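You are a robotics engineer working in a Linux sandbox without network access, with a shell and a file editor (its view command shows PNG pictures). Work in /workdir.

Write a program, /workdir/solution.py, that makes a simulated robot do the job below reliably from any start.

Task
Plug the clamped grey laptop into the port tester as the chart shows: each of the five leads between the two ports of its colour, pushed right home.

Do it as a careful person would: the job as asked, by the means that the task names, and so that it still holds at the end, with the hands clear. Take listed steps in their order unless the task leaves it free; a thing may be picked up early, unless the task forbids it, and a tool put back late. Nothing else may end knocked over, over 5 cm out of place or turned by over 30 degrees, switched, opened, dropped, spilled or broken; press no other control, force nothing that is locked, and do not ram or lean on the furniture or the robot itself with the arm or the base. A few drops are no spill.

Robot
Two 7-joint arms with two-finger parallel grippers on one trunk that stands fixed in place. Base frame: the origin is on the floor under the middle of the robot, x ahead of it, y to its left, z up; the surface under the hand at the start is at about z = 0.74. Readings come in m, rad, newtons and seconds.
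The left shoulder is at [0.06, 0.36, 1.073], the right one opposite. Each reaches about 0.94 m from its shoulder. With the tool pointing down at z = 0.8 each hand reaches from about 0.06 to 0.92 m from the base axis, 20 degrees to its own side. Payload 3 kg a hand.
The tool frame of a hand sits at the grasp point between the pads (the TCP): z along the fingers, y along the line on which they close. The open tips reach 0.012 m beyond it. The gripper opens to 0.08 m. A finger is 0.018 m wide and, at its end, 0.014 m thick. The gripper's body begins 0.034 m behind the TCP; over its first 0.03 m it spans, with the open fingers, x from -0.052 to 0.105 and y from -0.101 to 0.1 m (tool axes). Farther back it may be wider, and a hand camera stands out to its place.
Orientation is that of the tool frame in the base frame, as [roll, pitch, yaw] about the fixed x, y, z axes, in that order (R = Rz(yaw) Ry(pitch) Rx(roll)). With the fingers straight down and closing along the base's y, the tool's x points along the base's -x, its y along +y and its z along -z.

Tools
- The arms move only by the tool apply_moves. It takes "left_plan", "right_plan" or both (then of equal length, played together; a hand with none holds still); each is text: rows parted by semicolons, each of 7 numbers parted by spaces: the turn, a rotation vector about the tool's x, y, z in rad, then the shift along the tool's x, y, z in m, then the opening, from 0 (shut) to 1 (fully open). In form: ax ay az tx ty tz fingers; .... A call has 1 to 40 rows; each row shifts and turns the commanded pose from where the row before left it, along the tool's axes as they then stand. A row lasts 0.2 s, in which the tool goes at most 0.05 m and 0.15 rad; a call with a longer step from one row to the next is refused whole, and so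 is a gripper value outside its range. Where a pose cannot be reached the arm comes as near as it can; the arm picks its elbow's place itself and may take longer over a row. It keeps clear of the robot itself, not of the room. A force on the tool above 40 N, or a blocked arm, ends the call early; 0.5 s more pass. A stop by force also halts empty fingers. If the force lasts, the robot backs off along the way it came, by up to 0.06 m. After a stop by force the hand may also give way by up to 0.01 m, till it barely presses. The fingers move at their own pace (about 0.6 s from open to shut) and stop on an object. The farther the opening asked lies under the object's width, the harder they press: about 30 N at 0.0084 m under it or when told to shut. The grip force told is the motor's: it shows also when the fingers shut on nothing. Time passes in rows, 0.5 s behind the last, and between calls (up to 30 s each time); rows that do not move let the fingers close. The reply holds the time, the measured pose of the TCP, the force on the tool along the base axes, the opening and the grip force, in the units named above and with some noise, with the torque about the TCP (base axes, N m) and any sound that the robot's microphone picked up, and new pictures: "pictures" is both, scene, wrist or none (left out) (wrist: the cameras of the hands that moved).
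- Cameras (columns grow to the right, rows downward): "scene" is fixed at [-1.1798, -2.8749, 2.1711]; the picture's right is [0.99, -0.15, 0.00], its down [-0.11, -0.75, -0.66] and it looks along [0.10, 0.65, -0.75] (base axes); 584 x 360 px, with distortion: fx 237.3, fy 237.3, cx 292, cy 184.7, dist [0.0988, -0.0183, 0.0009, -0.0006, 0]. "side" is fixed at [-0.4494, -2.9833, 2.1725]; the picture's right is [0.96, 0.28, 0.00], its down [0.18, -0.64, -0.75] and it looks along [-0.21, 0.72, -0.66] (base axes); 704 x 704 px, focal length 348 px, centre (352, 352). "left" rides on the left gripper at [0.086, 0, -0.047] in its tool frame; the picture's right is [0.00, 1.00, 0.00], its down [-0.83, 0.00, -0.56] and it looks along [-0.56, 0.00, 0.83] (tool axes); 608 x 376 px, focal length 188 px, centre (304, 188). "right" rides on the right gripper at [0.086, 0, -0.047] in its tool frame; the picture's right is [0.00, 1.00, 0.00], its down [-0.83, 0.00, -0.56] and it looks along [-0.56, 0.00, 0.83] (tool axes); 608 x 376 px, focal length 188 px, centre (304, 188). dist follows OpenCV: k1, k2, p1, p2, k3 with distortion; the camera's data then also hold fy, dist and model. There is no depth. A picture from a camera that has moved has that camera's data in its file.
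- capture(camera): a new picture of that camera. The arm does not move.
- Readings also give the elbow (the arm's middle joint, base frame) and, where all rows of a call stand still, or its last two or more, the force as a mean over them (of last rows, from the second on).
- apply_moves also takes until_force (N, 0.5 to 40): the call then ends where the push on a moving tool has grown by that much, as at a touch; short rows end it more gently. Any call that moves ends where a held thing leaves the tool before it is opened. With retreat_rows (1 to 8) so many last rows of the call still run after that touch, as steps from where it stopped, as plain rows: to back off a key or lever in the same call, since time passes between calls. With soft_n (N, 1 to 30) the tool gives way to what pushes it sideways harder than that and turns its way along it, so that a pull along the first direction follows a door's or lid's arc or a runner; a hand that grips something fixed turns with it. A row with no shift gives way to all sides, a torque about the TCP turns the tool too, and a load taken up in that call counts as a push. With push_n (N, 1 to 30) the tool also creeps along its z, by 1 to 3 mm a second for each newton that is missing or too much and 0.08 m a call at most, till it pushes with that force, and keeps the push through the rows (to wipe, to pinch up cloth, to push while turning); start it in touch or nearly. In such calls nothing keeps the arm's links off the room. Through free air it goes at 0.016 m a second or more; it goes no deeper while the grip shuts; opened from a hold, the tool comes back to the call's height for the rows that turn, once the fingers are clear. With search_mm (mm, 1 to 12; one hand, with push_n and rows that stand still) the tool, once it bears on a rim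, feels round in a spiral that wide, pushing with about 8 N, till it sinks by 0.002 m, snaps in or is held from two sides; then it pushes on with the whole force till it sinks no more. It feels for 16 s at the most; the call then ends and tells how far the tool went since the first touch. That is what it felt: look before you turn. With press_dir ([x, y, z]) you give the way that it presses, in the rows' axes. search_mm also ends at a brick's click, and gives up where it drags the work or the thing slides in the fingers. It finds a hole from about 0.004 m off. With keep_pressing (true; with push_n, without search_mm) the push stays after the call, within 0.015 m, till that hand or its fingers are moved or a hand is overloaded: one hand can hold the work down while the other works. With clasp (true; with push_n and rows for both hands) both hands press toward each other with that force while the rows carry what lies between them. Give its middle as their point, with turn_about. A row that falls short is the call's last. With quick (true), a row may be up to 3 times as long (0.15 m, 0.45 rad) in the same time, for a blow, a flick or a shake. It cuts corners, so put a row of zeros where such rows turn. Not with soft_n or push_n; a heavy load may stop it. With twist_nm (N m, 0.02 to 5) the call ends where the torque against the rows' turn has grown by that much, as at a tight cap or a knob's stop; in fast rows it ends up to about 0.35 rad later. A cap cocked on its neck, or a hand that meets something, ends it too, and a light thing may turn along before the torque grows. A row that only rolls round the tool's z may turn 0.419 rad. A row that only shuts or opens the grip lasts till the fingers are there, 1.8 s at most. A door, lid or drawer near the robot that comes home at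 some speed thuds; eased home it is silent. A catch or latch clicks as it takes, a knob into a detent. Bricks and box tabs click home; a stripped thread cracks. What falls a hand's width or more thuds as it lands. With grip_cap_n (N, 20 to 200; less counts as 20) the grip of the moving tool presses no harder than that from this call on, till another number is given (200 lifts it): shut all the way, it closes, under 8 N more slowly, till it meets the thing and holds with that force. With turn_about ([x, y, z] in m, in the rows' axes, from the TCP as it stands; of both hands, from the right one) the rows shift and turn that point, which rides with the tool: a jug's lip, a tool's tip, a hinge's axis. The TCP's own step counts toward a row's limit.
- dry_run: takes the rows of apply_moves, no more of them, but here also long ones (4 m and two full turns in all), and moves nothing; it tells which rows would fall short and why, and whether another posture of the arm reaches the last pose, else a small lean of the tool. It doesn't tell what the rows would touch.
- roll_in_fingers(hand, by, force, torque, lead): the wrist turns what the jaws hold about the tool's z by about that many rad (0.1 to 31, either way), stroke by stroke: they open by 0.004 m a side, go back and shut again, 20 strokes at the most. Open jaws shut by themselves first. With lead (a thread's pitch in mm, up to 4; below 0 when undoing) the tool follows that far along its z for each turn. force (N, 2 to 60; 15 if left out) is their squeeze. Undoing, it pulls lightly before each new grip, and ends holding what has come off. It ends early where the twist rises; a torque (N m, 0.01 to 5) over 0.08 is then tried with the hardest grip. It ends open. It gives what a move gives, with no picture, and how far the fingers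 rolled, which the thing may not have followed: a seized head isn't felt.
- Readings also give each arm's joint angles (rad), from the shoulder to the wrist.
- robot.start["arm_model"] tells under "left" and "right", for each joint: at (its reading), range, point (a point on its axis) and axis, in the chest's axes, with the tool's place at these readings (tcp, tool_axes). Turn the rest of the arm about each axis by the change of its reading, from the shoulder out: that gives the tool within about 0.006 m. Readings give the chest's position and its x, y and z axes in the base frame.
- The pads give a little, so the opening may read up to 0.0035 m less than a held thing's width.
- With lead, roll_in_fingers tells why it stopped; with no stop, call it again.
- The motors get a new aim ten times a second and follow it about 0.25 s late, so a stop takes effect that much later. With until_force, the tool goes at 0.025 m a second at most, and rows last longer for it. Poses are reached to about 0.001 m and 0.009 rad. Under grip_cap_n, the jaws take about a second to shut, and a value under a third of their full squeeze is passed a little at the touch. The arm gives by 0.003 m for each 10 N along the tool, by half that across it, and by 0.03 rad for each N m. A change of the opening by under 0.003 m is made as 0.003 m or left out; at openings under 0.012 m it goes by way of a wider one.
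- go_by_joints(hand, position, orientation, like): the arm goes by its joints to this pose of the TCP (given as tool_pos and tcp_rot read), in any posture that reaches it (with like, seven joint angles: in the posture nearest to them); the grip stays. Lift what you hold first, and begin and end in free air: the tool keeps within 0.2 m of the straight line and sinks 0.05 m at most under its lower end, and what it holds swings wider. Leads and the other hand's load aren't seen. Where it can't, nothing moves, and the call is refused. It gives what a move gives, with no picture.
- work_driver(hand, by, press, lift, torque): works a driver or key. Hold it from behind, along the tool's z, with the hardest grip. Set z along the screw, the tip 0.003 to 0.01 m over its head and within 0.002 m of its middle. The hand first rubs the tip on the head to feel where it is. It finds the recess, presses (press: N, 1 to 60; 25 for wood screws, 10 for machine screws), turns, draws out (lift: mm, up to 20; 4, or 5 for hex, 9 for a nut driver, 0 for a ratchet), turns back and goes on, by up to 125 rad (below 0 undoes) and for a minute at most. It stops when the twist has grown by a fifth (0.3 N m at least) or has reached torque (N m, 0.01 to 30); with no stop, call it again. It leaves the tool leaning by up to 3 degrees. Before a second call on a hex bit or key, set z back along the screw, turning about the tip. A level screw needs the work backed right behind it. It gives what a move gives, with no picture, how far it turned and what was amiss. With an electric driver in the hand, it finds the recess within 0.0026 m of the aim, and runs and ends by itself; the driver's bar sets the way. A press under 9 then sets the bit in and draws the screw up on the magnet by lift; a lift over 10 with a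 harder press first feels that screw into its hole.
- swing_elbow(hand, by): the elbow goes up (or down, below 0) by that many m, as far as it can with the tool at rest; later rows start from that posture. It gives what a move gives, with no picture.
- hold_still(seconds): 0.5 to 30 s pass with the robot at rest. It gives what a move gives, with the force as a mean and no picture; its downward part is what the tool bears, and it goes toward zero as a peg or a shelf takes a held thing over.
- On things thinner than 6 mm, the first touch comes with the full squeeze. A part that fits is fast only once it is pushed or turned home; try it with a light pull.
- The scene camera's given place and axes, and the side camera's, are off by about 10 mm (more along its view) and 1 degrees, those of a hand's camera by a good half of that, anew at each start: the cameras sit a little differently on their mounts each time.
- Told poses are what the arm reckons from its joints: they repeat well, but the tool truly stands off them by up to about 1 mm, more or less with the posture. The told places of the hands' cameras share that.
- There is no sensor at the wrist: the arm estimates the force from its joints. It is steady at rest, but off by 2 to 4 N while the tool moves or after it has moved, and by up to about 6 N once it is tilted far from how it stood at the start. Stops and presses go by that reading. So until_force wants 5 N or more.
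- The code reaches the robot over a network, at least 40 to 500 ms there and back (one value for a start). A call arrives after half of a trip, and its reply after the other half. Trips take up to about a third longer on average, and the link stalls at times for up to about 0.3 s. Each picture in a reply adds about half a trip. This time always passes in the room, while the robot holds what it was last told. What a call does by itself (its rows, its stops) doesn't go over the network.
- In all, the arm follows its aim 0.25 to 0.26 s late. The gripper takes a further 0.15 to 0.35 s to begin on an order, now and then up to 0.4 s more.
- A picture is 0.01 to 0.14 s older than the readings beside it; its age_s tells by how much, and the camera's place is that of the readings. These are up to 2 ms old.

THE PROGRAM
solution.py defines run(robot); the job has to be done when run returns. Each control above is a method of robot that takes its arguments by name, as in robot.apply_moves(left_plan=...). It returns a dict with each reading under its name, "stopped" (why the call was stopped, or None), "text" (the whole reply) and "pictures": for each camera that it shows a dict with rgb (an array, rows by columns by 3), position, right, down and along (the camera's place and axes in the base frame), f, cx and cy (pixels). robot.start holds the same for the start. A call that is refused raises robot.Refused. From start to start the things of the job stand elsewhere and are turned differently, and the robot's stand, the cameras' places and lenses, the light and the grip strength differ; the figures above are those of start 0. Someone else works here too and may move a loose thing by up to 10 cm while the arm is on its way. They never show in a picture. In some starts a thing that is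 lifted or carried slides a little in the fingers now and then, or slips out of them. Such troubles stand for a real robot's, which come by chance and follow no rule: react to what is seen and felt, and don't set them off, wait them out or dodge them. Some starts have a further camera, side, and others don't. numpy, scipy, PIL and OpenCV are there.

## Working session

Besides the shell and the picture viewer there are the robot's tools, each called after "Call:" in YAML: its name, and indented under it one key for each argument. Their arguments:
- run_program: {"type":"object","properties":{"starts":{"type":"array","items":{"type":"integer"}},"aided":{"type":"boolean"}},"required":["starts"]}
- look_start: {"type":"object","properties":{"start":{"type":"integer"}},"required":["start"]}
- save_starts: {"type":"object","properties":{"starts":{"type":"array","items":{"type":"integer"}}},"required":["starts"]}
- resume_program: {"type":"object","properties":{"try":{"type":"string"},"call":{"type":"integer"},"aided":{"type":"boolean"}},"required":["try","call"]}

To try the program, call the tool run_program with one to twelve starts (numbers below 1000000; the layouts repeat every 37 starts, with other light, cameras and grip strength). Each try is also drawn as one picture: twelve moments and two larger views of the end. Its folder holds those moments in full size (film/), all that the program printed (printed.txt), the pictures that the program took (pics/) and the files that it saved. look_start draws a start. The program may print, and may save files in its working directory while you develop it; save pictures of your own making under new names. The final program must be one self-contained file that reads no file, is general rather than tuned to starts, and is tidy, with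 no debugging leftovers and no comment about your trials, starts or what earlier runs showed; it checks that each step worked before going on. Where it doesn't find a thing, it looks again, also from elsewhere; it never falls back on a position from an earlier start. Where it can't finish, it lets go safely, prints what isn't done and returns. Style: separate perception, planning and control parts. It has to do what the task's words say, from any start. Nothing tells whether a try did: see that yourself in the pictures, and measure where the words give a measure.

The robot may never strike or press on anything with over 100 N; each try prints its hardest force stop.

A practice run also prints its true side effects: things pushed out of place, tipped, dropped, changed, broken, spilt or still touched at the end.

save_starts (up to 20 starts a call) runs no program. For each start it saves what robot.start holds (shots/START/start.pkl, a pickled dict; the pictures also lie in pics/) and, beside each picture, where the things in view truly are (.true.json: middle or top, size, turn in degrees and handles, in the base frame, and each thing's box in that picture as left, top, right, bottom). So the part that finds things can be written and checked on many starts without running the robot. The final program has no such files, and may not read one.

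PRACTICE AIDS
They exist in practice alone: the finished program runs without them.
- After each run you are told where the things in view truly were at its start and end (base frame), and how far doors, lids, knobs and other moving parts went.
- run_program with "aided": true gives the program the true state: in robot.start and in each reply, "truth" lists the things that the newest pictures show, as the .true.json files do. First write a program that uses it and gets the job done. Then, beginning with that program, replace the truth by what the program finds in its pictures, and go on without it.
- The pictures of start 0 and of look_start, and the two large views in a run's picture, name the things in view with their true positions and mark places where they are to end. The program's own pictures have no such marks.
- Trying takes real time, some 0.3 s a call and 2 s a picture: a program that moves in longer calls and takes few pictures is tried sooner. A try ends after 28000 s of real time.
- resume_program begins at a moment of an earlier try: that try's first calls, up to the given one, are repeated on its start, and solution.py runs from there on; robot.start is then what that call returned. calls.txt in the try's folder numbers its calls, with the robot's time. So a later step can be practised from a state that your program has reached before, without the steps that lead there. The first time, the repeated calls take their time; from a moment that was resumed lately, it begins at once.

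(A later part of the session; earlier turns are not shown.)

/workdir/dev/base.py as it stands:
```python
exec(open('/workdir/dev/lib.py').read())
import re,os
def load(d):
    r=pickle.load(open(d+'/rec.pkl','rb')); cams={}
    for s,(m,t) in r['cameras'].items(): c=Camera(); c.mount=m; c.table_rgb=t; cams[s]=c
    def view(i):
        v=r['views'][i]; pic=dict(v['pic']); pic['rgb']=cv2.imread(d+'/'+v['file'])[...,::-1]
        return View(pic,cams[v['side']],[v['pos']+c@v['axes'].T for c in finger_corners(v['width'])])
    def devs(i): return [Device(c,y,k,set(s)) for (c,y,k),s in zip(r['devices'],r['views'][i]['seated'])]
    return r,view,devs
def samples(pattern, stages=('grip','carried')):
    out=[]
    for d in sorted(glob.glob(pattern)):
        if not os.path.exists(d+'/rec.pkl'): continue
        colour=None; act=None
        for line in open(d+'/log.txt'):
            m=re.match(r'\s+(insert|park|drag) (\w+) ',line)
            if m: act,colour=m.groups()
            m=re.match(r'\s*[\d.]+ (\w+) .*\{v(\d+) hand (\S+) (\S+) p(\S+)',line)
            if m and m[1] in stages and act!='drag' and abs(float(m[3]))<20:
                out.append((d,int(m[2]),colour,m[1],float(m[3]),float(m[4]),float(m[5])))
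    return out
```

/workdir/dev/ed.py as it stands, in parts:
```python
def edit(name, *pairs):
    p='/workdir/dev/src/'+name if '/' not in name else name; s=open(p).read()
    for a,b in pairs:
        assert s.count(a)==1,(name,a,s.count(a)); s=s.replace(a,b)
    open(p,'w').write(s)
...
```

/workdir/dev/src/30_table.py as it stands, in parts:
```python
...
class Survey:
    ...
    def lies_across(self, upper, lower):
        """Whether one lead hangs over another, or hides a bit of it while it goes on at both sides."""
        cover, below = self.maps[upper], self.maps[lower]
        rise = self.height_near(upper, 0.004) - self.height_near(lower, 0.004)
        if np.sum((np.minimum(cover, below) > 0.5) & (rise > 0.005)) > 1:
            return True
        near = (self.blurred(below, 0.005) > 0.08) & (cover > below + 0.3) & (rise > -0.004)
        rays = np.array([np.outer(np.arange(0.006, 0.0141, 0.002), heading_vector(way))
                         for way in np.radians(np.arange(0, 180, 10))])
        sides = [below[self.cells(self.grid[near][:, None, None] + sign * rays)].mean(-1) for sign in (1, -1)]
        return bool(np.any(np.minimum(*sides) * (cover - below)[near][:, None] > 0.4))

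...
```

```bash
cd /workdir/dev; cat src/70_job.py debug.py
```

```text
def note(*words):
    pass


class Job:
    """The whole job, step by step."""

    MAX_STEPS = 60
    CARRY_HEIGHT = 0.09
    TRAVEL_HEIGHT = 0.115
    TAUT_HEIGHT = 0.24
    LOOSE_GAP = 0.001
    SURVEY_POSES = (Pose(np.array([-0.13, 0.15, 0.16]), 0.0, -0.3), Pose(np.array([-0.06, 0.26, 0.16]), 0.0, -0.3),
                    Pose(np.array([-0.17, 0.125, 0.115]), 0.0, 0.1), Pose(np.array([-0.04, 0.125, 0.16]), 0.0, -0.3),
                    Pose(np.array([-0.17, 0.27, 0.14]), 0.0, -0.2))
    RESTING_POSES = {'left': Pose(np.array([0.55, 0.29, 1.31])), 'right': Pose(np.array([0.55, -0.42, 1.28]))}

    def __init__(self, robot):
        self.arms = Arms(robot)
        self.devices = []
        self.history = []
        self.phantoms = []
        self.views = []
        self.pushes = Counter()

    @property
    def middle(self):
        return middle_of(self.devices)

    def missing(self):
        return [(colour, device) for colour in COLOURS for device in self.devices if colour not in device.seated]

    def travel(self, goals):
        """Take the hands to their goals, high above everything. The one that makes more room goes first."""
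        arms = self.arms
        for side in sorted(goals, key=lambda side: OUTWARD[side] * (arms.position(side) - goals[side].position)[1]):
            if not arms.is_at(side, goals[side]) or abs(arms.opening[side] - arms.width(side)) > 0.002:
                way = arms.route(side, goals[side], self.middle[2] + self.TRAVEL_HEIGHT)
                arms.play({side: arms.rows_through(side, way) + arms.rest_rows(side, 1)})

    def hover(self, side, pose, opening):
        """Bring one empty hand to a pose and the other out of its way."""
        self.arms.opening[side] = opening
        self.travel({side: pose, OTHER[side]: self.RESTING_POSES[OTHER[side]]})
        return self.arms.is_at(side, pose)

    def let_go(self, side):
        """Open, as wide as there is room so that no cord stays caught, and rise."""
        arms, here = self.arms, self.arms.pose(side)
        openings = arms.width(side) + np.array([0.008, 0.018, 0.034])
        room = clearance(here.position + hand_points(openings) @ here.axes.T, self.devices)
        arms.set_opening(side, min(FULL_OPENING, max([openings[0], *openings[room > 0.006]])))
        arms.move(side, here.at_height(max(here.position[2], self.middle[2] + 0.072)), step=0.02)
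        if not self.rises_freely(side):
            note('caught', np.array(arms.reading[f'{side}_ft_force']), (arms.position(side) - self.middle) * 100, arms.look(side) and 'v%d' % (len(_REC) - 1))
            self.shed(side)

    def rises_freely(self, side):
        """Raise an empty hand so high that a seated lead which has caught on a finger would stop it."""
        here = self.arms.pose(side)
        x, y, z = here.position
        top = Pose(np.array([x, y if y * OUTWARD[side] > 0 else 0.0, max(z, self.middle[2] + self.TAUT_HEIGHT)]), here.yaw)
        return self.arms.move(side, here.at_height(max(z, self.middle[2] + 0.13)), top, step=0.005, until_force=8)

    def shed(self, side):
        """Turn the finger that a cord hangs on away from the ports, so that the cord slides off."""
        arms = self.arms
        arms.opening[side] = FULL_OPENING
        way = 1 if arms.axes(side)[:, 0] @ arms.reading[f'{side}_torque'] > 0 else -1
        for way in (way, -way) * 2:
            spot = self.middle + (-0.09, 0.0, 0.105)
            arms.move(side, arms.pose(side).at_height(spot[2]), step=0.02)
            arms.move(side, Pose(spot, arms.pose(side).yaw), step=0.01, until_force=12)
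            arms.move(side, replace(arms.pose(side), yaw=way * (1.57 if (way > 0) == (side == 'right') else 1.2)),
                      until_force=15)
            note('shed', side, way)
            if self.rises_freely(side):
                return

    def find_devices(self):
        arms = self.arms
        for x, y, z in ((0.42, 0.19, 0.98), (0.50, 0.19, 0.95), (0.46, 0.13, 1.0), (0.54, 0.24, 0.98)):
            arms.move_both({'left': [Pose(np.array([x, y, z]), 0.0, 0.25)],
                            'right': [Pose(np.array([x, y - 0.35, z]), 0.0, 0.25)]})
            found = []
            for side in SIDES:
                view = arms.look(side)
                arms.cameras[side].table_rgb = measure_table_colour(view)
                found.append(find_port_rows(view))
            if all(len(rows) == 2 for rows in found):
                self.devices = [found[0][0], found[1][1]]
                if self.calibrate_cameras():
                    return True
        return False

    def calibrate_cameras(self):
        arms, views, agreeing = self.arms, {side: [] for side in SIDES}, {}
        poses = [Pose(np.array([-0.09, 0.0, 0.10]), 0.0, 0.25), Pose(np.array([-0.06, -0.04, 0.07]), 0.5, 0.25),
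                 Pose(np.array([-0.06, 0.0, 0.06]), 0.0, -0.05), Pose(np.array([-0.06, 0.04, 0.07]), -0.5, 0.2),
                 Pose(np.array([-0.05, 0.0, 0.05]), 0.0, 0.35)]
        for pose in poses:
            arms.move_both({side: [pose.shifted(device.centre + (0, outward, 0))]
                            for side, device, outward in zip(SIDES, self.devices, (0.015, -0.015))})
            for side, device in zip(SIDES, self.devices):
                views[side].append(arms.look(side))
                if pose is poses[0]:
                    device.centre = find_depth(views[side][0], device).centre
                    if calibrate(arms.cameras[side], device, views[side], (0.03, 0.004)) < 2:
                        return False
        for side, device in zip(SIDES, self.devices):
            agreeing[side] = calibrate(arms.cameras[side], device, views[side], (0.015, 0.004, 0.002))
            note('calibrated', side, agreeing[side], device.centre, device.yaw, arms.cameras[side].mount)
        return min(agreeing.values()) >= 10

    def look_over_table(self, pose):
        """A view with the left hand at this pose from the middle, and one from its mirror image."""
        self.arms.opening = dict.fromkeys(SIDES, 0.03)
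        goals = {side: replace(pose, position=self.middle + pose.position * (1, OUTWARD[side], 1)) for side in SIDES}
        if pose is self.SURVEY_POSES[0]:
            self.travel(goals)
            for side in SIDES:
                self.arms.restore_posture(side, goals[side])
        else:
            self.arms.move_both({side: [goal] for side, goal in goals.items()})
        return [self.arms.look(side) for side in SIDES]

    def next_step(self):
        """Look at the table, from more places if need be, and decide what to do."""
        wanted, self.views, step = Counter(colour for colour, _ in self.missing()), [], None
        for poses, last in ((self.SURVEY_POSES[:3], False), (self.SURVEY_POSES[3:], True)):
            self.views += [view for pose in poses for view in self.look_over_table(pose)]
            survey = Survey(self.views, self.devices)
            leads = {colour: survey.find_plugs(colour, count, self.phantoms) for colour, count in wanted.items()}
            unseen = wanted - Counter(plug.colour for plugs in leads.values() for plug in plugs)
            if last or not unseen:
                step = Planner(survey, leads, unseen, self.devices, self.history).choose(guessing=last)
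            note('step', survey, list(leads.values()), step)
            if step and step.cost < FAIR_COST:
                break
        return step

    def sight(self, side, plug):
        """Look at a plug from close by. Returns it as it is seen now, or None if it isn't there."""
        view, solids = self.arms.look(side), solids_of(self.devices)
        near = PlugFitter([view], solids, self.middle)
        seen = best_of(near.match(replace(plug, heading=plug.heading + turn), near.weights(plug.position), 0.012)
                       for turn in (-0.2, 0.0, 0.2))
        note('close up', seen.quality, (seen.position - plug.position) * 1000)
        if seen.quality < PLUG_QUALITY - 0.07:
            self.phantoms += [plug] * (seen.quality < PHANTOM_QUALITY)
            return None
        fitter = PlugFitter([*self.views, view], solids, self.middle)
        return fitter.settled(best_of(map(fitter.refine, (plug, seen))))

    def come_down(self, side, pose):
        """Lower the open fingers until they are at the table. Returns whether they got there."""
        arms = self.arms
        if not arms.move(side, pose.shifted(UP * 0.02), step=0.005, until_force=9):
            note('early stop', (arms.position(side) - pose.position) * 1000, arms.reading[f'{side}_ft_force'][2])
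            if arms.position(side)[2] - pose.position[2] > 0.028:
                return False
        for aside in (0.0, 0.002, -0.002):
            goal = pose.shifted(pose.axes[:, 1] * aside + UP * 0.0012)
            if aside:
                arms.move(side, arms.pose(side).shifted(UP * 0.004), goal.shifted(UP * 0.018), step=0.01)
            arms.move(side, goal, step=0.003, until_force=7)
            note('down', (arms.position(side) - pose.position) * 1000, arms.reading['stopped'], arms.reading[f'{side}_ft_force'][2])
            if arms.position(side)[2] - pose.position[2] < 0.0058:
                return arms.reading[f'{side}_ft_force'][2] < 8 or arms.shift(side, UP * 0.001)
        return False

    def pick(self, step):
        """Take hold of the plug or its cord. Returns the step as it was carried out, or None."""
        arms, grasp, plug = self.arms, step.grasp, step.plug
        side, pose = grasp.side, grasp.pose
        if not self.hover(side, pose.shifted(UP * 0.06), grasp.opening):
            note('hover not reached', arms.reading['stopped'])
            return None
        if step.action != 'drag':
            plug = self.sight(side, plug)
            if plug is None:
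                return None
            pose = pose.shifted(plug.position - step.plug.position)
            pose = pose.at_height(grasp_height(self.middle[2], pose.tilt, plug.position[2]))
        room = clearance(pose.position + hand_points(np.array([grasp.opening]))[0] @ pose.axes.T, self.devices)
        if room < 0.001 or not self.come_down(side, pose):
            return None
        arms.set_opening(side, 0.0)
        note('grip', arms.width(side), (arms.position(side) - pose.position) * 1000, 'pitch', round(np.degrees(plug.pitch)), step)
        if step.action == 'drag':
            return step if 0.001 < arms.width(side) < 0.0065 else None
        kind, width = KINDS[plug.colour], arms.width(side) + GRIP_GIVE
        if not kind.height - 0.0012 < width < max(kind.width + 0.0023, np.hypot(kind.width, kind.height) - 0.001):
            return None
        upright = kind.height if width > (kind.width + kind.height) / 2 else kind.width
        to_plug = np.r_[grasp.to_plug[:2], plug.position[2] + (upright - plug.shape.height) / 2 - arms.position(side)[2]]
        return replace(step, plug=plug, grasp=replace(grasp, width=width, to_plug=to_plug))

    def lift_path(self, step, here, height):
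        """Poses that raise what is held, after drawing the plug from under a device's edge, or its cord off it."""
        plug = step.plug
        if plug.draped:
            return [here.shifted(UP * 0.012), here.shifted((self.middle[0] - 0.27 - here.position[0], 0, height))]
        if step.action == 'drag':
            back = here.position[0] - (self.middle[0] - 0.115)
        else:
            back = 0.004 - clearance(plug.position + heading_vector(plug.heading)[None] * plug.shape.tip, self.devices)
        low = here.shifted(UP * (height if step.action == 'drag' else 0.012))
        away = low.shifted((-max(back, 0.0), 0, 0))
        return [low, away, away.at_height(here.position[2] + height)]

    def lay_down(self, step, height):
        """Take what is held to its parking place, or else back, and lower it. Returns whether it got there."""
        arms, side = self.arms, step.grasp.side
        parked = step.parking is not None and arms.carry(side, step.parking.shifted(UP * height))
        if not parked and arms.width(side) > 0.001:
            arms.carry(side, self.lift_path(step, step.grasp.pose, height)[-1])
        self.lower(side, step.parking if parked else step.grasp.pose)
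        return parked

    def lower(self, side, like):
        """Take the hand straight down to the height and tilt of a pose, or until it touches."""
        arms = self.arms
        low = replace(arms.pose(side), tilt=like.tilt).at_height(like.position[2] + 0.0015)
        if arms.move(side, low.shifted(UP * 0.016), step=0.005, until_force=8):
            arms.move(side, low, step=0.002, until_force=6)
        note('laid', arms.width(side), arms.reading['stopped'])

    def park(self, step):
        side, height = step.grasp.side, 0.022 if step.action == 'drag' else 0.04
        lifted = self.arms.carry(side, *self.lift_path(step, self.arms.pose(side), height))
        return self.lay_down(step if lifted else replace(step, parking=None), height)

    def square_up(self, grasp, colour):
        """Have the other hand set the plug right. Returns the new grasp, or None."""
        turn = NoseTurn(self.arms, grasp, colour, self.middle + (-0.19, 0.0, 0.17))
        return turn.grasp if turn.run(self.RESTING_POSES[turn.helper]) else None

    def insert(self, step):
        """Carry the held plug to its port and seat it, or else lay it down again."""
        arms, device, colour = self.arms, step.device, step.plug.colour
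        grasp, pitch = levelled_grasp(step.grasp, step.plug.pitch)
        side, kind = grasp.side, KINDS[colour]
        square = kind.lies_flat(grasp.width) and abs(pitch) < 0.1 and -grasp.to_plug[2] < 0.0128 * np.cos(grasp.pose.tilt)
        height = self.middle[2] + self.CARRY_HEIGHT

        def holding():
            return arms.width(side) > 0.7 * kind.height

        free = arms.carry(side, *self.lift_path(step, arms.pose(side), height - arms.position(side)[2]))
        for attempt in range(3):
            if free and (attempt or not square):
                grasp = self.square_up(grasp, colour)
            if grasp is None or not free or not holding():
                break
            work = PortWork(arms, grasp, device, colour)
            free = arms.carry(side, *arms.route(side, work.pose(0.03), height))
            note('carried', arms.width(side), arms.reading['stopped'], work)
            if not (free and holding() and arms.is_at(side, work.pose(0.03))):
                break
            if work.push_home():
                device.seated.add(colour)
                return True
            grasp = work.grasp
        if holding():
            arms.carry(side, arms.pose(side).at_height(max(height, arms.position(side)[2])))
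            self.lay_down(step, self.CARRY_HEIGHT)
        return False

    def look_along_faces(self):
        """For each device, the plugs that show in it, and how far each of them stands out."""
        self.arms.opening = dict.fromkeys(SIDES, FULL_OPENING)
        self.travel({side: Pose(device.centre + (-0.015, inward * 0.01, 0.08), inward * np.pi / 2)
                     for side, device, inward in zip(SIDES, self.devices, (-1, 1))})
        return [seating_gaps(self.arms.look(side), device) for side, device in zip(SIDES, self.devices)]

    def check_ports(self, pulled=0):
        """Push on each plug that isn't home as thought, and on more until those that were pulled are found.

        Returns whether all was in order.
        """
        doubts = []
        for device, gaps in zip(self.devices, self.look_along_faces()):
            for colour in device.seated | set(gaps):
                gap = gaps[colour] if colour in device.seated and colour in gaps else 1.0
                doubts.append((gap if self.pushes[colour, id(device)] < 3 else 0.0, colour, device))
        in_order = True
        for gap, colour, device in sorted(doubts, key=lambda doubt: -doubt[0]):
            if gap > self.LOOSE_GAP or pulled > 0:
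                pulled -= self.try_seat(device, colour) is not False
                in_order = False
        return in_order

    def reach_for_seated(self, device, colour):
        """Set the open fingers round a seated plug."""
        side = serving_side(device, colour)
        grasp = squared_grasp(Grasp(side, Pose(np.zeros(3)), 0.0, 0.0, np.zeros(3), False, 0.0), colour)
        work = PortWork(self.arms, grasp, device, colour)
        above = work.pose(work.home_gap + 0.004)
        self.hover(side, above.shifted(UP * 0.03), KINDS[colour].width + 0.008)
        self.arms.move(side, above, step=0.004, until_force=10)
        return work

    def try_seat(self, device, colour):
        """Push on a plug that should be seated. Returns whether it snapped, or None if it is gone."""
        work = self.reach_for_seated(device, colour)
        self.pushes[colour, id(device)] += 1
        snapped = None
        if work.regrip():
            snapped = work.push_firmly() or self.pushes[colour, id(device)] > 1 and work.push_from_behind()
        device.seated = device.seated - {colour} if snapped is None else device.seated | {colour}
        note('tried', colour, snapped)
        self.let_go(work.side)
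        return snapped

    def draw_out(self, device, colour):
        """Unplug a lead whose other plug can't be got at, and drag it into the open."""
        arms, work = self.arms, self.reach_for_seated(device, colour)
        inward = np.sign(self.middle[1] - device.centre[1])
        spot = Pose(self.middle + (-0.26, 0.12 * inward, grasp_height(0.0, 0.0)), 2.1 * inward)
        if work.regrip():
            work.withdraw()
            arms.carry(work.side, *arms.route(work.side, spot, self.middle[2] + self.CARRY_HEIGHT)[:-1])
            self.lower(work.side, spot)
        device.seated.discard(colour)
        note('drawn out', colour)
        self.let_go(work.side)

    def recover(self):
        """With no step in sight: a missing plug may sit in its port, hang on a finger, or lie out of view."""
        if not self.check_ports():
            return
        for side in SIDES:
            self.travel(self.RESTING_POSES)
            self.shed(side)
        for colour, _ in self.missing():
            for device in self.devices:
                if colour in device.seated:
                    return self.draw_out(device, colour)

    def take_step(self, step):
        held = self.pick(step)
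        done = held is not None and (self.insert(held) if step.action == 'insert' else self.park(held))
        self.let_go(step.grasp.side)
        note('done', done, dict(+self.arms.sounds))
        if done and step.action == 'insert':
            del self.pushes[step.plug.colour, id(step.device)]
        else:
            self.history.append((step, not done))

    def work(self):
        lost = 0
        for _ in range(self.MAX_STEPS):
            if pulled := self.arms.heard('pop'):
                self.check_ports(pulled)
            elif not self.missing():
                if self.check_ports():
                    return
            elif step := self.next_step():
                self.take_step(step)
            elif (lost := lost + 1) > 4:
                return
            else:
                self.recover()

    def stand_clear(self):
        for side in SIDES:
            self.let_go(side)
        self.travel(self.RESTING_POSES)


def run(robot):
    job = Job(robot)
    if not job.find_devices():
        print('Not done: the ports were not found, so nothing was plugged in.')
        return
    try:
        job.work()
    except robot.Refused as refusal:
        print('A move was refused:', refusal)
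    job.stand_clear()
    for colour, device in job.missing():
        print(f"Not done: the {colour} lead is not in the {'laptop' if device is job.devices[0] else 'tester'}.")


import pickle, time, traceback
_LOG = open('log.txt', 'w'); _TXT = open('texts.txt', 'w'); _REC = []; _STATE = {}
_BGR = {'yellow': (0, 220, 255), 'blue': (255, 90, 30), 'red': (30, 30, 255), 'white': (255, 255, 255), 'green': (40, 220, 40)}
def _fmt(w):
    if isinstance(w, np.ndarray): return '[' + ' '.join('%.4g' % round(float(v), 4 if _STATE.get('fine') else 1) for v in w.ravel()) + ']'
    if isinstance(w, float): return '%.4g' % w
    return str(w)[:70].replace('stopped in row','stop').replace(' hand): the force on the tool','')
def _draw(sv, leads, step):
    im = np.zeros(sv.seen.shape + (3,), np.float32) + 40 * sv.seen[..., None]
    for c in COLOURS: im = np.maximum(im, sv.maps[c][..., None] * np.float32(_BGR[c]) * 0.85)
    top = np.max([sv.heights[c] * (sv.maps[c] > 0.3) for c in COLOURS], 0)
    im = np.ascontiguousarray(cv2.resize(im.astype(np.uint8), None, fx=2, fy=2))
    im[::2, ::2][(top > 0.015) & (np.indices(top.shape).sum(0) % 2 == 0)] = 0
    px = lambda p: tuple(int(v) for v in ((np.asarray(p)[:2] - sv.corner) / sv.STEP * 2 + .5)[::-1])
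    for p in sum(leads, []):
        cv2.arrowedLine(im, px(p.position), px(p.position + 0.035 * heading_vector(p.heading)), (255, 0, 255), 1)
    if step:
        g = step.grasp
        for pose, col in ((g.pose, (255, 255, 0)), (step.parking, (0, 140, 255))):
            if pose is None: continue
            for f in finger_corners(g.opening):
                pts = pose.position + f[f[:, 2] > 0] @ pose.axes.T
                cv2.polylines(im, [cv2.convexHull(np.int32([px(q) for q in pts]))], True, col, 1)
            pts = pose.position + box_corners((-.022, -.103, -.034), (.022, .103, -.034)) @ pose.axes.T
            cv2.polylines(im, [cv2.convexHull(np.int32([px(q) for q in pts]))], True, col, 1)
    return im[::-1, ::-1].copy()
def _true(side, colour, ref):
    job = _STATE['job']; arms = job.arms
    if not arms.robot.start.get('truth'): return ''
    arms.look(side); tr = _REC[-1]['truth']; th = tr['things'] if isinstance(tr, dict) else tr
    th = [t for t in th if t['name'].endswith('plug') and t['name'].startswith(colour)]
    if not th: return '{unseen}'
    t = min(th, key=lambda t: np.linalg.norm(np.array(t['centre']) - arms.position(side))); c = np.array(t['centre'])
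    off = (c - arms.position(side)) @ frame(arms.pose(side).yaw) * 1000
    out = '{v%d hand %.0f %.0f p%d' % (len(_REC) - 1, off[0], off[2], t['tilt'] - 90)
    if ref is not None:
        out += ' port %.1f %.1f %.1f' % tuple((c - ref) * 1000)
    return out + ' ext%.0f}' % ((np.ptp(t['foot_top_z']) - KINDS[colour].height) * 1000)
def note(*words):
    job = _STATE['job']; t = job.arms.reading['t']
    last = words[-1]
    if words[0] == 'gaps':
        _, device, gaps, usual = words; tr = _REC[-1]['truth'] or []; th = tr['things'] if isinstance(tr, dict) else tr; words = ['gaps', 'usual', round(usual * 1000, 1)]
        for c, g in gaps.items():
            home = device.port(c) - device.axes[:, 0] * KINDS[c].front
            true = [round((home - t['centre'])[0] * 1000, 1) for t in th if t['name'].endswith('plug') and t['name'].startswith(c) and np.linalg.norm(home - t['centre']) < 0.02]
            words += ['%s %.1f (%s)' % (c[0], g * 1000, ' '.join(map(str, true)))]
    if isinstance(last, PortWork):
        text = job.arms.reading['text']; extra = []
        if words[0] == 'search':
            _TXT.write(text + '\n\n'); _TXT.flush()
        if job.arms.sounds['snap']: extra = ['SNAP']
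        words = [*words[:-1], *extra, _true(last.side, last.colour, last.device.port(last.colour) - last.ahead * last.kind.front)]
    elif isinstance(last, NoseTurn): words = [*words[:-1], _true(last.side, last.colour, None), 'j7', job.arms.reading[last.helper + '_joint angles'][6]]
    elif words[0] == 'inspect':
        a = job.arms; _REC[-1]['holder'] = dict(pos=a.position(last.side), axes=a.axes(last.side), width=a.width(last.side), colour=words[-2], to_plug=last.to_plug.copy(), tilt=last.pose.tilt)
        words = [*words[:-2], 'v%d' % (len(_REC) - 1), _true(last.side, words[-2], None)]
    elif words[0] == 'grip': words = [*words[:-1], _true(last.grasp.side, last.plug.colour, None)]
    if words[0] == 'done':
        words = [*words, 'elbow', _STATE.pop('elbow', 0)]
    _STATE['fine'] = words[0] in ('step', 'calibrated')
    if words[0] == 'step':
        _, sv, leads, step = words; n = _STATE['n'] = _STATE.get('n', 0) + 1
        im = _draw(sv, leads, step)
        words = ['STEP', n, 'pic', len(_REC), ' '.join('%s%.2f' % (p.colour[0] if p.shape == KINDS[p.colour] else p.colour[0].upper(), p.quality) for p in sum(leads, []))]
        if step:
            g = step.grasp; p = step.plug
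            words += ['\n    ', step.action, p.colour + '~' * bool(p.draped), 'LT'[step.device is job.devices[1]], g.side, 'at', (p.position - job.middle)[:2].round(3), 'head', round(np.degrees(p.heading)), 'pitch', round(np.degrees(p.pitch)), 'z', round((g.pose.position[2] - job.middle[2]) * 1000),
                      'yaw', round(np.degrees(g.pose.yaw)), 'tilt', g.pose.tilt, 'open', round(g.opening, 3), 'cost', round(g.cost, 2), round(step.cost, 2)]
            cv2.putText(im, '%d %s %s %s' % (n, step.action, p.colour, g.side), (5, 20), 0, 0.7, (255, 255, 255), 2)
        cv2.imwrite('map%02d.png' % n, im)
    print('%6.1f' % t, *map(_fmt, words), file=_LOG, flush=True)
_look = Arms.look
def _look2(self, side):
    real = self.robot
    class Spy:
        def capture(_, **k):
            r = real.capture(**k); _STATE['last'] = r; return r
    self.robot = Spy()
    try: v = _look(self, side)
    finally: self.robot = real
    r = _STATE['last']; job = _STATE['job']
    pic = dict(r['pictures'][side]); name = 'v%03d.png' % len(_REC)
    cv2.imwrite(name, np.asarray(pic.pop('rgb'))[..., ::-1])
    _REC.append(dict(side=side, pic=pic, file=name, truth=r.get('truth'), pos=self.position(side), axes=self.axes(side), width=self.width(side),
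                     caller=traceback.extract_stack()[-2].name, t=self.reading['t'], step=_STATE.get('n', 0), seated=[set(d.seated) for d in job.devices]))
    return v
Arms.look = _look2
_play = Arms.play
def _play2(self, plans, **options):
    ok = _play(self, plans, **options); r = self.reading
    if r['left_elbow'][1] > max(0.425, _STATE.get('elbow', 0)): print('%6.1f' % r['t'], 'ELB', round(r['left_elbow'][1], 3), traceback.extract_stack()[-3].name, np.round(r['left_tool_pos'], 2), round(self.pose('left').yaw, 1), file=_LOG, flush=True)
    _STATE['elbow'] = max(_STATE.get('elbow', 0), r['left_elbow'][1])
    if r['stopped'] and not ('until_force' in options and 'changed by as much' in r['stopped']) and 'search_mm' not in options:
        print('%6.1f' % r['t'], 'STOP', traceback.extract_stack()[-3].name, str(r['stopped'])[:160], file=_LOG, flush=True)
    if r.get('heard') and 'snap' not in str(r['heard']): print('%6.1f' % r['t'], 'HEARD', r['heard'], file=_LOG, flush=True)
    return ok
Arms.play = _play2
_init = Job.__init__
def _init2(self, robot):
    _init(self, robot); _STATE['job'] = self
Job.__init__ = _init2
_run = run
Job.MAX_STEPS = 34
def run(robot):
    try: _run(robot)
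    except Exception:
        traceback.print_exc(file=_LOG); print(traceback.format_exc()[-600:])
    finally:
        job = _STATE['job']; _LOG.flush()
        pickle.dump(dict(views=_REC, devices=[(d.centre, d.yaw, d.colours) for d in job.devices],
                         cameras={s: (c.mount, c.table_rgb) for s, c in job.arms.cameras.items()}), open('rec.pkl', 'wb'))
```

```bash
cd /workdir/dev; ls; ls /workdir /workdir/runs 2>/dev/null | head -60; cat t_cases.py; ls -t *.py | head -3
```

```text
R
aim.py
ba0.py
base.py
brief.py
build.sh
cal0.pkl
colstat.py
crops.py
debug.py
ed.py
exp_collect.py
exp_elbow.py
exp_hook.py
exp_posture.py
exp_roll.py
exp_search.py
exp_shed.py
exp_turn.py
geom.py
hand_data.py
inhand.py
lib.py
mont.py
pushstat.py
runstat.py
shapes.pkl
sheet.py
solution_019.py
src
src_v1
src_v2
src_v3
src_v4
src_v4b
src_v5
stack.py
t_cal.py
t_cal2.py
t_case.py
t_cases.py
t_drape.py
t_find.py
t_first.py
t_fit.py
t_fit2.py
t_hand0.py
t_hand1.py
t_hand2.py
t_hand3.py
t_hand4.py
t_hand5.py
t_hang.py
t_hull.py
t_init.py
t_layer.py
t_order.py
t_plan.py
t_plan2.py
t_pre.py
t_recall.py
t_regrip.py
t_roll.py
t_seat.py
t_side.py
t_span.py
t_sv.py
tri.py
truthplot.py
unused_hand.py
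/workdir:
dev
pics
runs
shots
solution.py
start0
view

/workdir/runs:
020_start26
021_start26
022_start1
022_start12
022_start13
022_start16
022_start18
022_start21
022_start24
022_start26
022_start32
022_start7
023_start10
023_start11
023_start14
023_start15
023_start17
023_start19
023_start20
023_start3
023_start4
023_start5
023_start8
023_start9
024_start10
024_start12
024_start13
024_start14
024_start18
024_start19
024_start21
024_start26
024_start32
024_start4
024_start7
024_start9
025_start0
025_start1
025_start16
025_start2
025_start22
025_start6
026_start0
027_start9
028_start1
029_start9
030_start0
031_start1
032_start0
032_start1
exec(open('/workdir/dev/t_sv.py').read().split("if __name__")[0])
dbg=open('/workdir/dev/debug.py').read(); _BGR=BGR; exec(dbg[dbg.index('def _draw'):dbg.index('def _true')])
out=[]
for a in sys.argv[1:]:
    name,first=a.split(':'); d='runs/'+name.replace('_','_start'); first=int(first)
    g=[g for _,g in groups(d) if g[0]<=first<=g[-1]+1][0]
    r,view,devs=load(d); D=devs(g[0]); sv=Survey([view(i) for i in g],D)
    wanted=Counter(c for c in COLOURS for x in D if c not in x.seated)
    leads={c:sv.find_plugs(c,n,[]) for c,n in wanted.items()}; unseen=wanted-Counter(p.colour for v in leads.values() for p in v)
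    P=Planner(sv,leads,unseen,D,[]); s=P.choose(True)
    print(a,dict(unseen),{k:v for k,v in P.uppers.items() if v},{c:round(float(v),1) for c,v in P.regrets().items()})
    if s: print('   ',s.action,s.plug.colour,s.plug.hidden,round(s.grasp.cost,1),round(s.cost,1))
    out.append(cv2.resize(_draw(sv,list(leads.values()),s),(700,288),interpolation=cv2.INTER_AREA))
out+=[out[0]*0]*(-len(out)%2)
cv2.imwrite('view/a.png',np.vstack([np.hstack(out[i:i+2]) for i in range(0,len(out),2)]))
t_cases.py
stack.py
debug.py
```

```bash
cd /workdir; cat > /tmp/e.py <<'EOF'
exec(open('/workdir/dev/ed.py').read())
edit('30_table.py',("(np.minimum(cover, below) > 0.5) & (rise > 0.005)) > 1:","(np.minimum(cover, below) > 0.5) & (rise > 0.012)) > 1:"),
 ("[near][:, None] > 0.4))","[near][:, None] > 0.65))"))
EOF
cat dev/ed.py; python3 /tmp/e.py; dev/build.sh dev/debug.py; (OMP_NUM_THREADS=1 python3 dev/t_cases.py 033_31:20 033_34:20 033_13:20 033_32:20 > /tmp/a.txt 2>&1 &  OMP_NUM_THREADS=1 python3 dev/t_cases.py 033_29:20 032_26:20 032_9:20 033_33:20 > /tmp/b.txt 2>&1; wait); cat /tmp/a.txt /tmp/b.txt
```

```text
def edit(name, *pairs):
    p='/workdir/dev/src/'+name if '/' not in name else name; s=open(p).read()
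    for a,b in pairs:
        assert s.count(a)==1,(name,a,s.count(a)); s=s.replace(a,b)
    open(p,'w').write(s)
def between(name, a, b, new):
    p='/workdir/dev/src/'+name; s=open(p).read(); i=s.index(a); j=s.index(b,i) if b else len(s)
    open(p,'w').write(s[:i]+new+s[j:])
Traceback (most recent call last):
  File "/workdir/dev/t_cases.py", line 6, in <module>
    g=[g for _,g in groups(d) if g[0]<=first<=g[-1]+1][0]
      ~~~~~~~~~~~~~~~~~~~~~~~~~~~~~~~~~~~~~~~~~~~~~~~~^^^
IndexError: list index out of range
033_29:20 {} {'blue': {'white': 1.0}, 'red': {'yellow': 1.0}, 'white': {'blue': 1.0}} {'yellow': 0.0, 'blue': 18.5, 'red': 3.2, 'white': 41.6, 'green': 43.9}
    insert red False 0.0 3.3
032_26:20 {} {'green': {'red': 1.0}} {'yellow': 7.3, 'blue': 0.0, 'red': 12.3, 'white': 47.1, 'green': 22.1}
    insert blue False 1.7 1.7
032_9:20 {} {} {'yellow': 3.6, 'blue': 15.2, 'red': 0.0, 'white': 21.4, 'green': 24.0}
    drag red False 0.0 3.1
Traceback (most recent call last):
  File "/workdir/dev/t_cases.py", line 6, in <module>
    g=[g for _,g in groups(d) if g[0]<=first<=g[-1]+1][0]
      ~~~~~~~~~~~~~~~~~~~~~~~~~~~~~~~~~~~~~~~~~~~~~~~~^^^
IndexError: list index out of range
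```

```bash
cd /workdir; sed -n 1,40p dev/t_sv.py; head -8 runs/033_start31/log.txt runs/032_start26/log.txt
```

```text
exec(open('/workdir/dev/base.py').read())
def groups(pattern, least=6):
    for d in sorted(glob.glob(pattern)):
        if not os.path.exists(d+'/rec.pkl'): continue
        V=pickle.load(open(d+'/rec.pkl','rb'))['views']; g=[]
        for i,v in enumerate(V+[dict(caller='',pos=np.zeros(3),side='')]):
            if v['caller']=='look_over_table' and not (len(g)>=2 and len(g)%2==0 and np.linalg.norm(v['pos']-V[g[0]]['pos'])<0.005): g.append(i)
            else:
                if len(g)>=least: yield d,g
                g=[i] if v['caller']=='look_over_table' else []
def truth_of(r,g):
    out=[]
    for i in g:
        for q in true_plugs(r['views'][i]['truth']):
            if not any(o[0]==q[0] and np.linalg.norm(o[1]-q[1])<0.004 for o in out): out.append(q)
    return out
def picture(sv,plugs,size=(720,296)):
    im=np.zeros(sv.seen.shape+(3,),np.float32)+30*sv.seen[...,None]
    for c in COLOURS: im=np.maximum(im,sv.maps[c][...,None]*np.float32(BGR[c]))
    B=np.stack([sv.maps[c] for c in COLOURS],-1); H=np.stack([sv.heights[c] for c in COLOURS],-1)
    top=np.take_along_axis(H,B.argmax(-1)[...,None],-1)[...,0]
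    hm=cv2.applyColorMap(np.uint8(np.clip(top/0.06,0,1)*255),cv2.COLORMAP_JET)*(B.max(-1)>0.25)[...,None]
    up=lambda x: np.ascontiguousarray(cv2.resize(np.uint8(x),None,fx=2,fy=2))
    im,hm=up(im),up(hm); px=lambda p:tuple(int(v) for v in ((np.asarray(p)[:2]-sv.corner)/sv.STEP*2+.5)[::-1])
    for p in plugs:
        cv2.arrowedLine(im,px(p.position),px(p.position+0.035*heading_vector(p.heading)),(255,0,255),1)
        for q in p.cord[::2]: cv2.circle(im,px(q),1,(0,0,0),-1)
    return np.hstack([cv2.resize(x[::-1,::-1],size,interpolation=cv2.INTER_AREA) for x in (im,hm)])
if __name__=='__main__':
    G=list(groups('runs/02[2-5]_*')); print(len(G))
    rng=np.random.default_rng(int(sys.argv[1])); out=[]
    for k in rng.choice(len(G),4,replace=False):
        d,g=G[k]; g=g[:6]; r,view,devs=load(d); D=devs(g[0]); t=time.time()
        sv=Survey([view(i) for i in g],D); t1=time.time()
        P=[p for c in COLOURS for p in sv.find_plugs(c,sum(c not in x.seated for x in D),[])]
        print(d,g[0],'%.1f %.1f'%(t1-t,time.time()-t1),'wanted',10-sum(len(x.seated) for x in D),'found',len(P)); T=truth_of(r,g)
        for p in P:
            q=min([q for q in T if q[0]==p.colour],key=lambda q:np.linalg.norm(q[1]-p.position))
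            print('  %s q%.2f err'%(p.colour,p.quality),((p.position-q[1])*1000).round(1),'pitch %d true %d'%(np.degrees(p.pitch),q[3]-90),'z',round((q[1][2]-.74)*1000))
        out.append(picture(sv,P))
==> runs/033_start31/log.txt <==
  12.6 calibrated left 22 [0.7256 0.1256 0.7901] 0.01213 [-0.0043 -0.0008 0.0091 -0.0041 0.0201 -0.0082]
  12.6 calibrated right 23 [0.7276 -0.1812 0.7931] -0.0004174 [-0.0028 -0.002 0.0146 -0.0165 0.0207 -0.0008]
  19.3 restored right [0.3 0.4 0 1.9 0.1 1.1 0.3] True None
  23.2 STEP 1 pic 18 y0.85 y0.84 b0.91 b0.90 r0.92 r0.91 w0.92 w0.89 g0.97 g0.96 
     insert yellow T right at [-0.096 0.061] head -84 pitch 0 z 14 yaw -48 tilt 0.3 open 0.039 cost 1 1.16
  35.0 close up 0.9593 [2.4 -3.8 0]
  39.6 down [0 0.4 0.4] None 0.7
  41.0 grip 0.0112 [0.1 0.5 0.6] pitch 0 {v19 hand 1 -9 p0 ext0}

==> runs/032_start26/log.txt <==
  16.1 calibrated left 23 [0.7272 0.1269 0.7916] -0.006202 [0.0039 0.0028 0.0124 0.0057 -0.0032 -0.0071]
  16.1 calibrated right 18 [0.728 -0.1792 0.7926] -0.002363 [0.0058 0.0025 -0.0029 -0.0022 -0.0111 0.0072]
  24.7 STEP 1 pic 18 y0.95 y0.93 b0.93 b0.92 r0.96 r0.95 w0.93 w0.91 g0.97 g0.96 
     drag red L left at [-0.068 -0.056] head -108 pitch 0 z 13 yaw -90 tilt 0.15 open 0.01 cost 1.39 4.74
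  41.4 down [-0.3 0 1.5] None -2
  42.8 grip 0.0027 [-0.2 0 1.7] pitch 0 {v18 hand 39 -10 p0 ext0}
  54.2 laid 0.0027 None
  65.2 done True {} elbow 0.358
```

```bash
cd /workdir; (OMP_NUM_THREADS=1 python3 dev/t_cases.py 033_31:14 033_34:14 033_13:14 033_32:14 > /tmp/a.txt 2>&1 &  OMP_NUM_THREADS=1 python3 dev/t_cases.py 033_29:14 032_26:14 032_9:14 033_33:14 > /tmp/b.txt 2>&1; wait); cat /tmp/a.txt /tmp/b.txt
```

```text
033_31:14 {} {'red': {'green': 1.0}, 'green': {'yellow': 1.0, 'red': 1.0}} {'yellow': 0.0, 'blue': 1.4, 'red': 8.1, 'white': 40.4, 'green': 29.1}
    insert yellow False 1.0 1.2
033_34:14 {} {'green': {'red': 1.0}} {'yellow': 0.0, 'blue': 10.0, 'red': 23.7, 'white': 35.9, 'green': 28.6}
    insert yellow False 1.8 1.8
033_13:14 {} {'red': {'green': 1.0}, 'green': {'red': 1.0}} {'yellow': 3.6, 'blue': 0.0, 'red': 25.8, 'white': 50.2, 'green': 37.4}
    park blue False 0.8 2.7
033_32:14 {} {'yellow': {'green': 1.0}, 'red': {'yellow': 1.0}, 'green': {'yellow': 1.0}} {'yellow': 11.7, 'blue': 0.0, 'red': 41.7, 'white': 50.5, 'green': 52.7}
    insert blue False 2.0 2.2
033_29:14 {} {'yellow': {'red': 1.0}, 'blue': {'white': 1.0}, 'red': {'yellow': 1.0}, 'white': {'blue': 1.0}} {'yellow': 0.0, 'blue': 19.1, 'red': 0.8, 'white': 42.2, 'green': 43.4}
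    drag red False 1.2 5.3
032_26:14 {} {'red': {'green': 1.0}} {'yellow': 17.1, 'blue': 0.6, 'red': 0.0, 'white': 47.8, 'green': 23.5}
    drag red False 1.8 4.8
032_9:14 {} {'red': {'yellow': 1.0}} {'yellow': 0.0, 'blue': 24.2, 'red': 5.4, 'white': 28.4, 'green': 24.1}
    drag yellow False 0.4 4.1
033_33:14 {} {'red': {'white': 1.0, 'green': 1.0}, 'white': {'blue': 1.0}, 'green': {'red': 1.0}} {'yellow': 0.0, 'blue': 6.8, 'red': 31.2, 'white': 37.7, 'green': 23.6}
    insert yellow False 0.5 0.5
```

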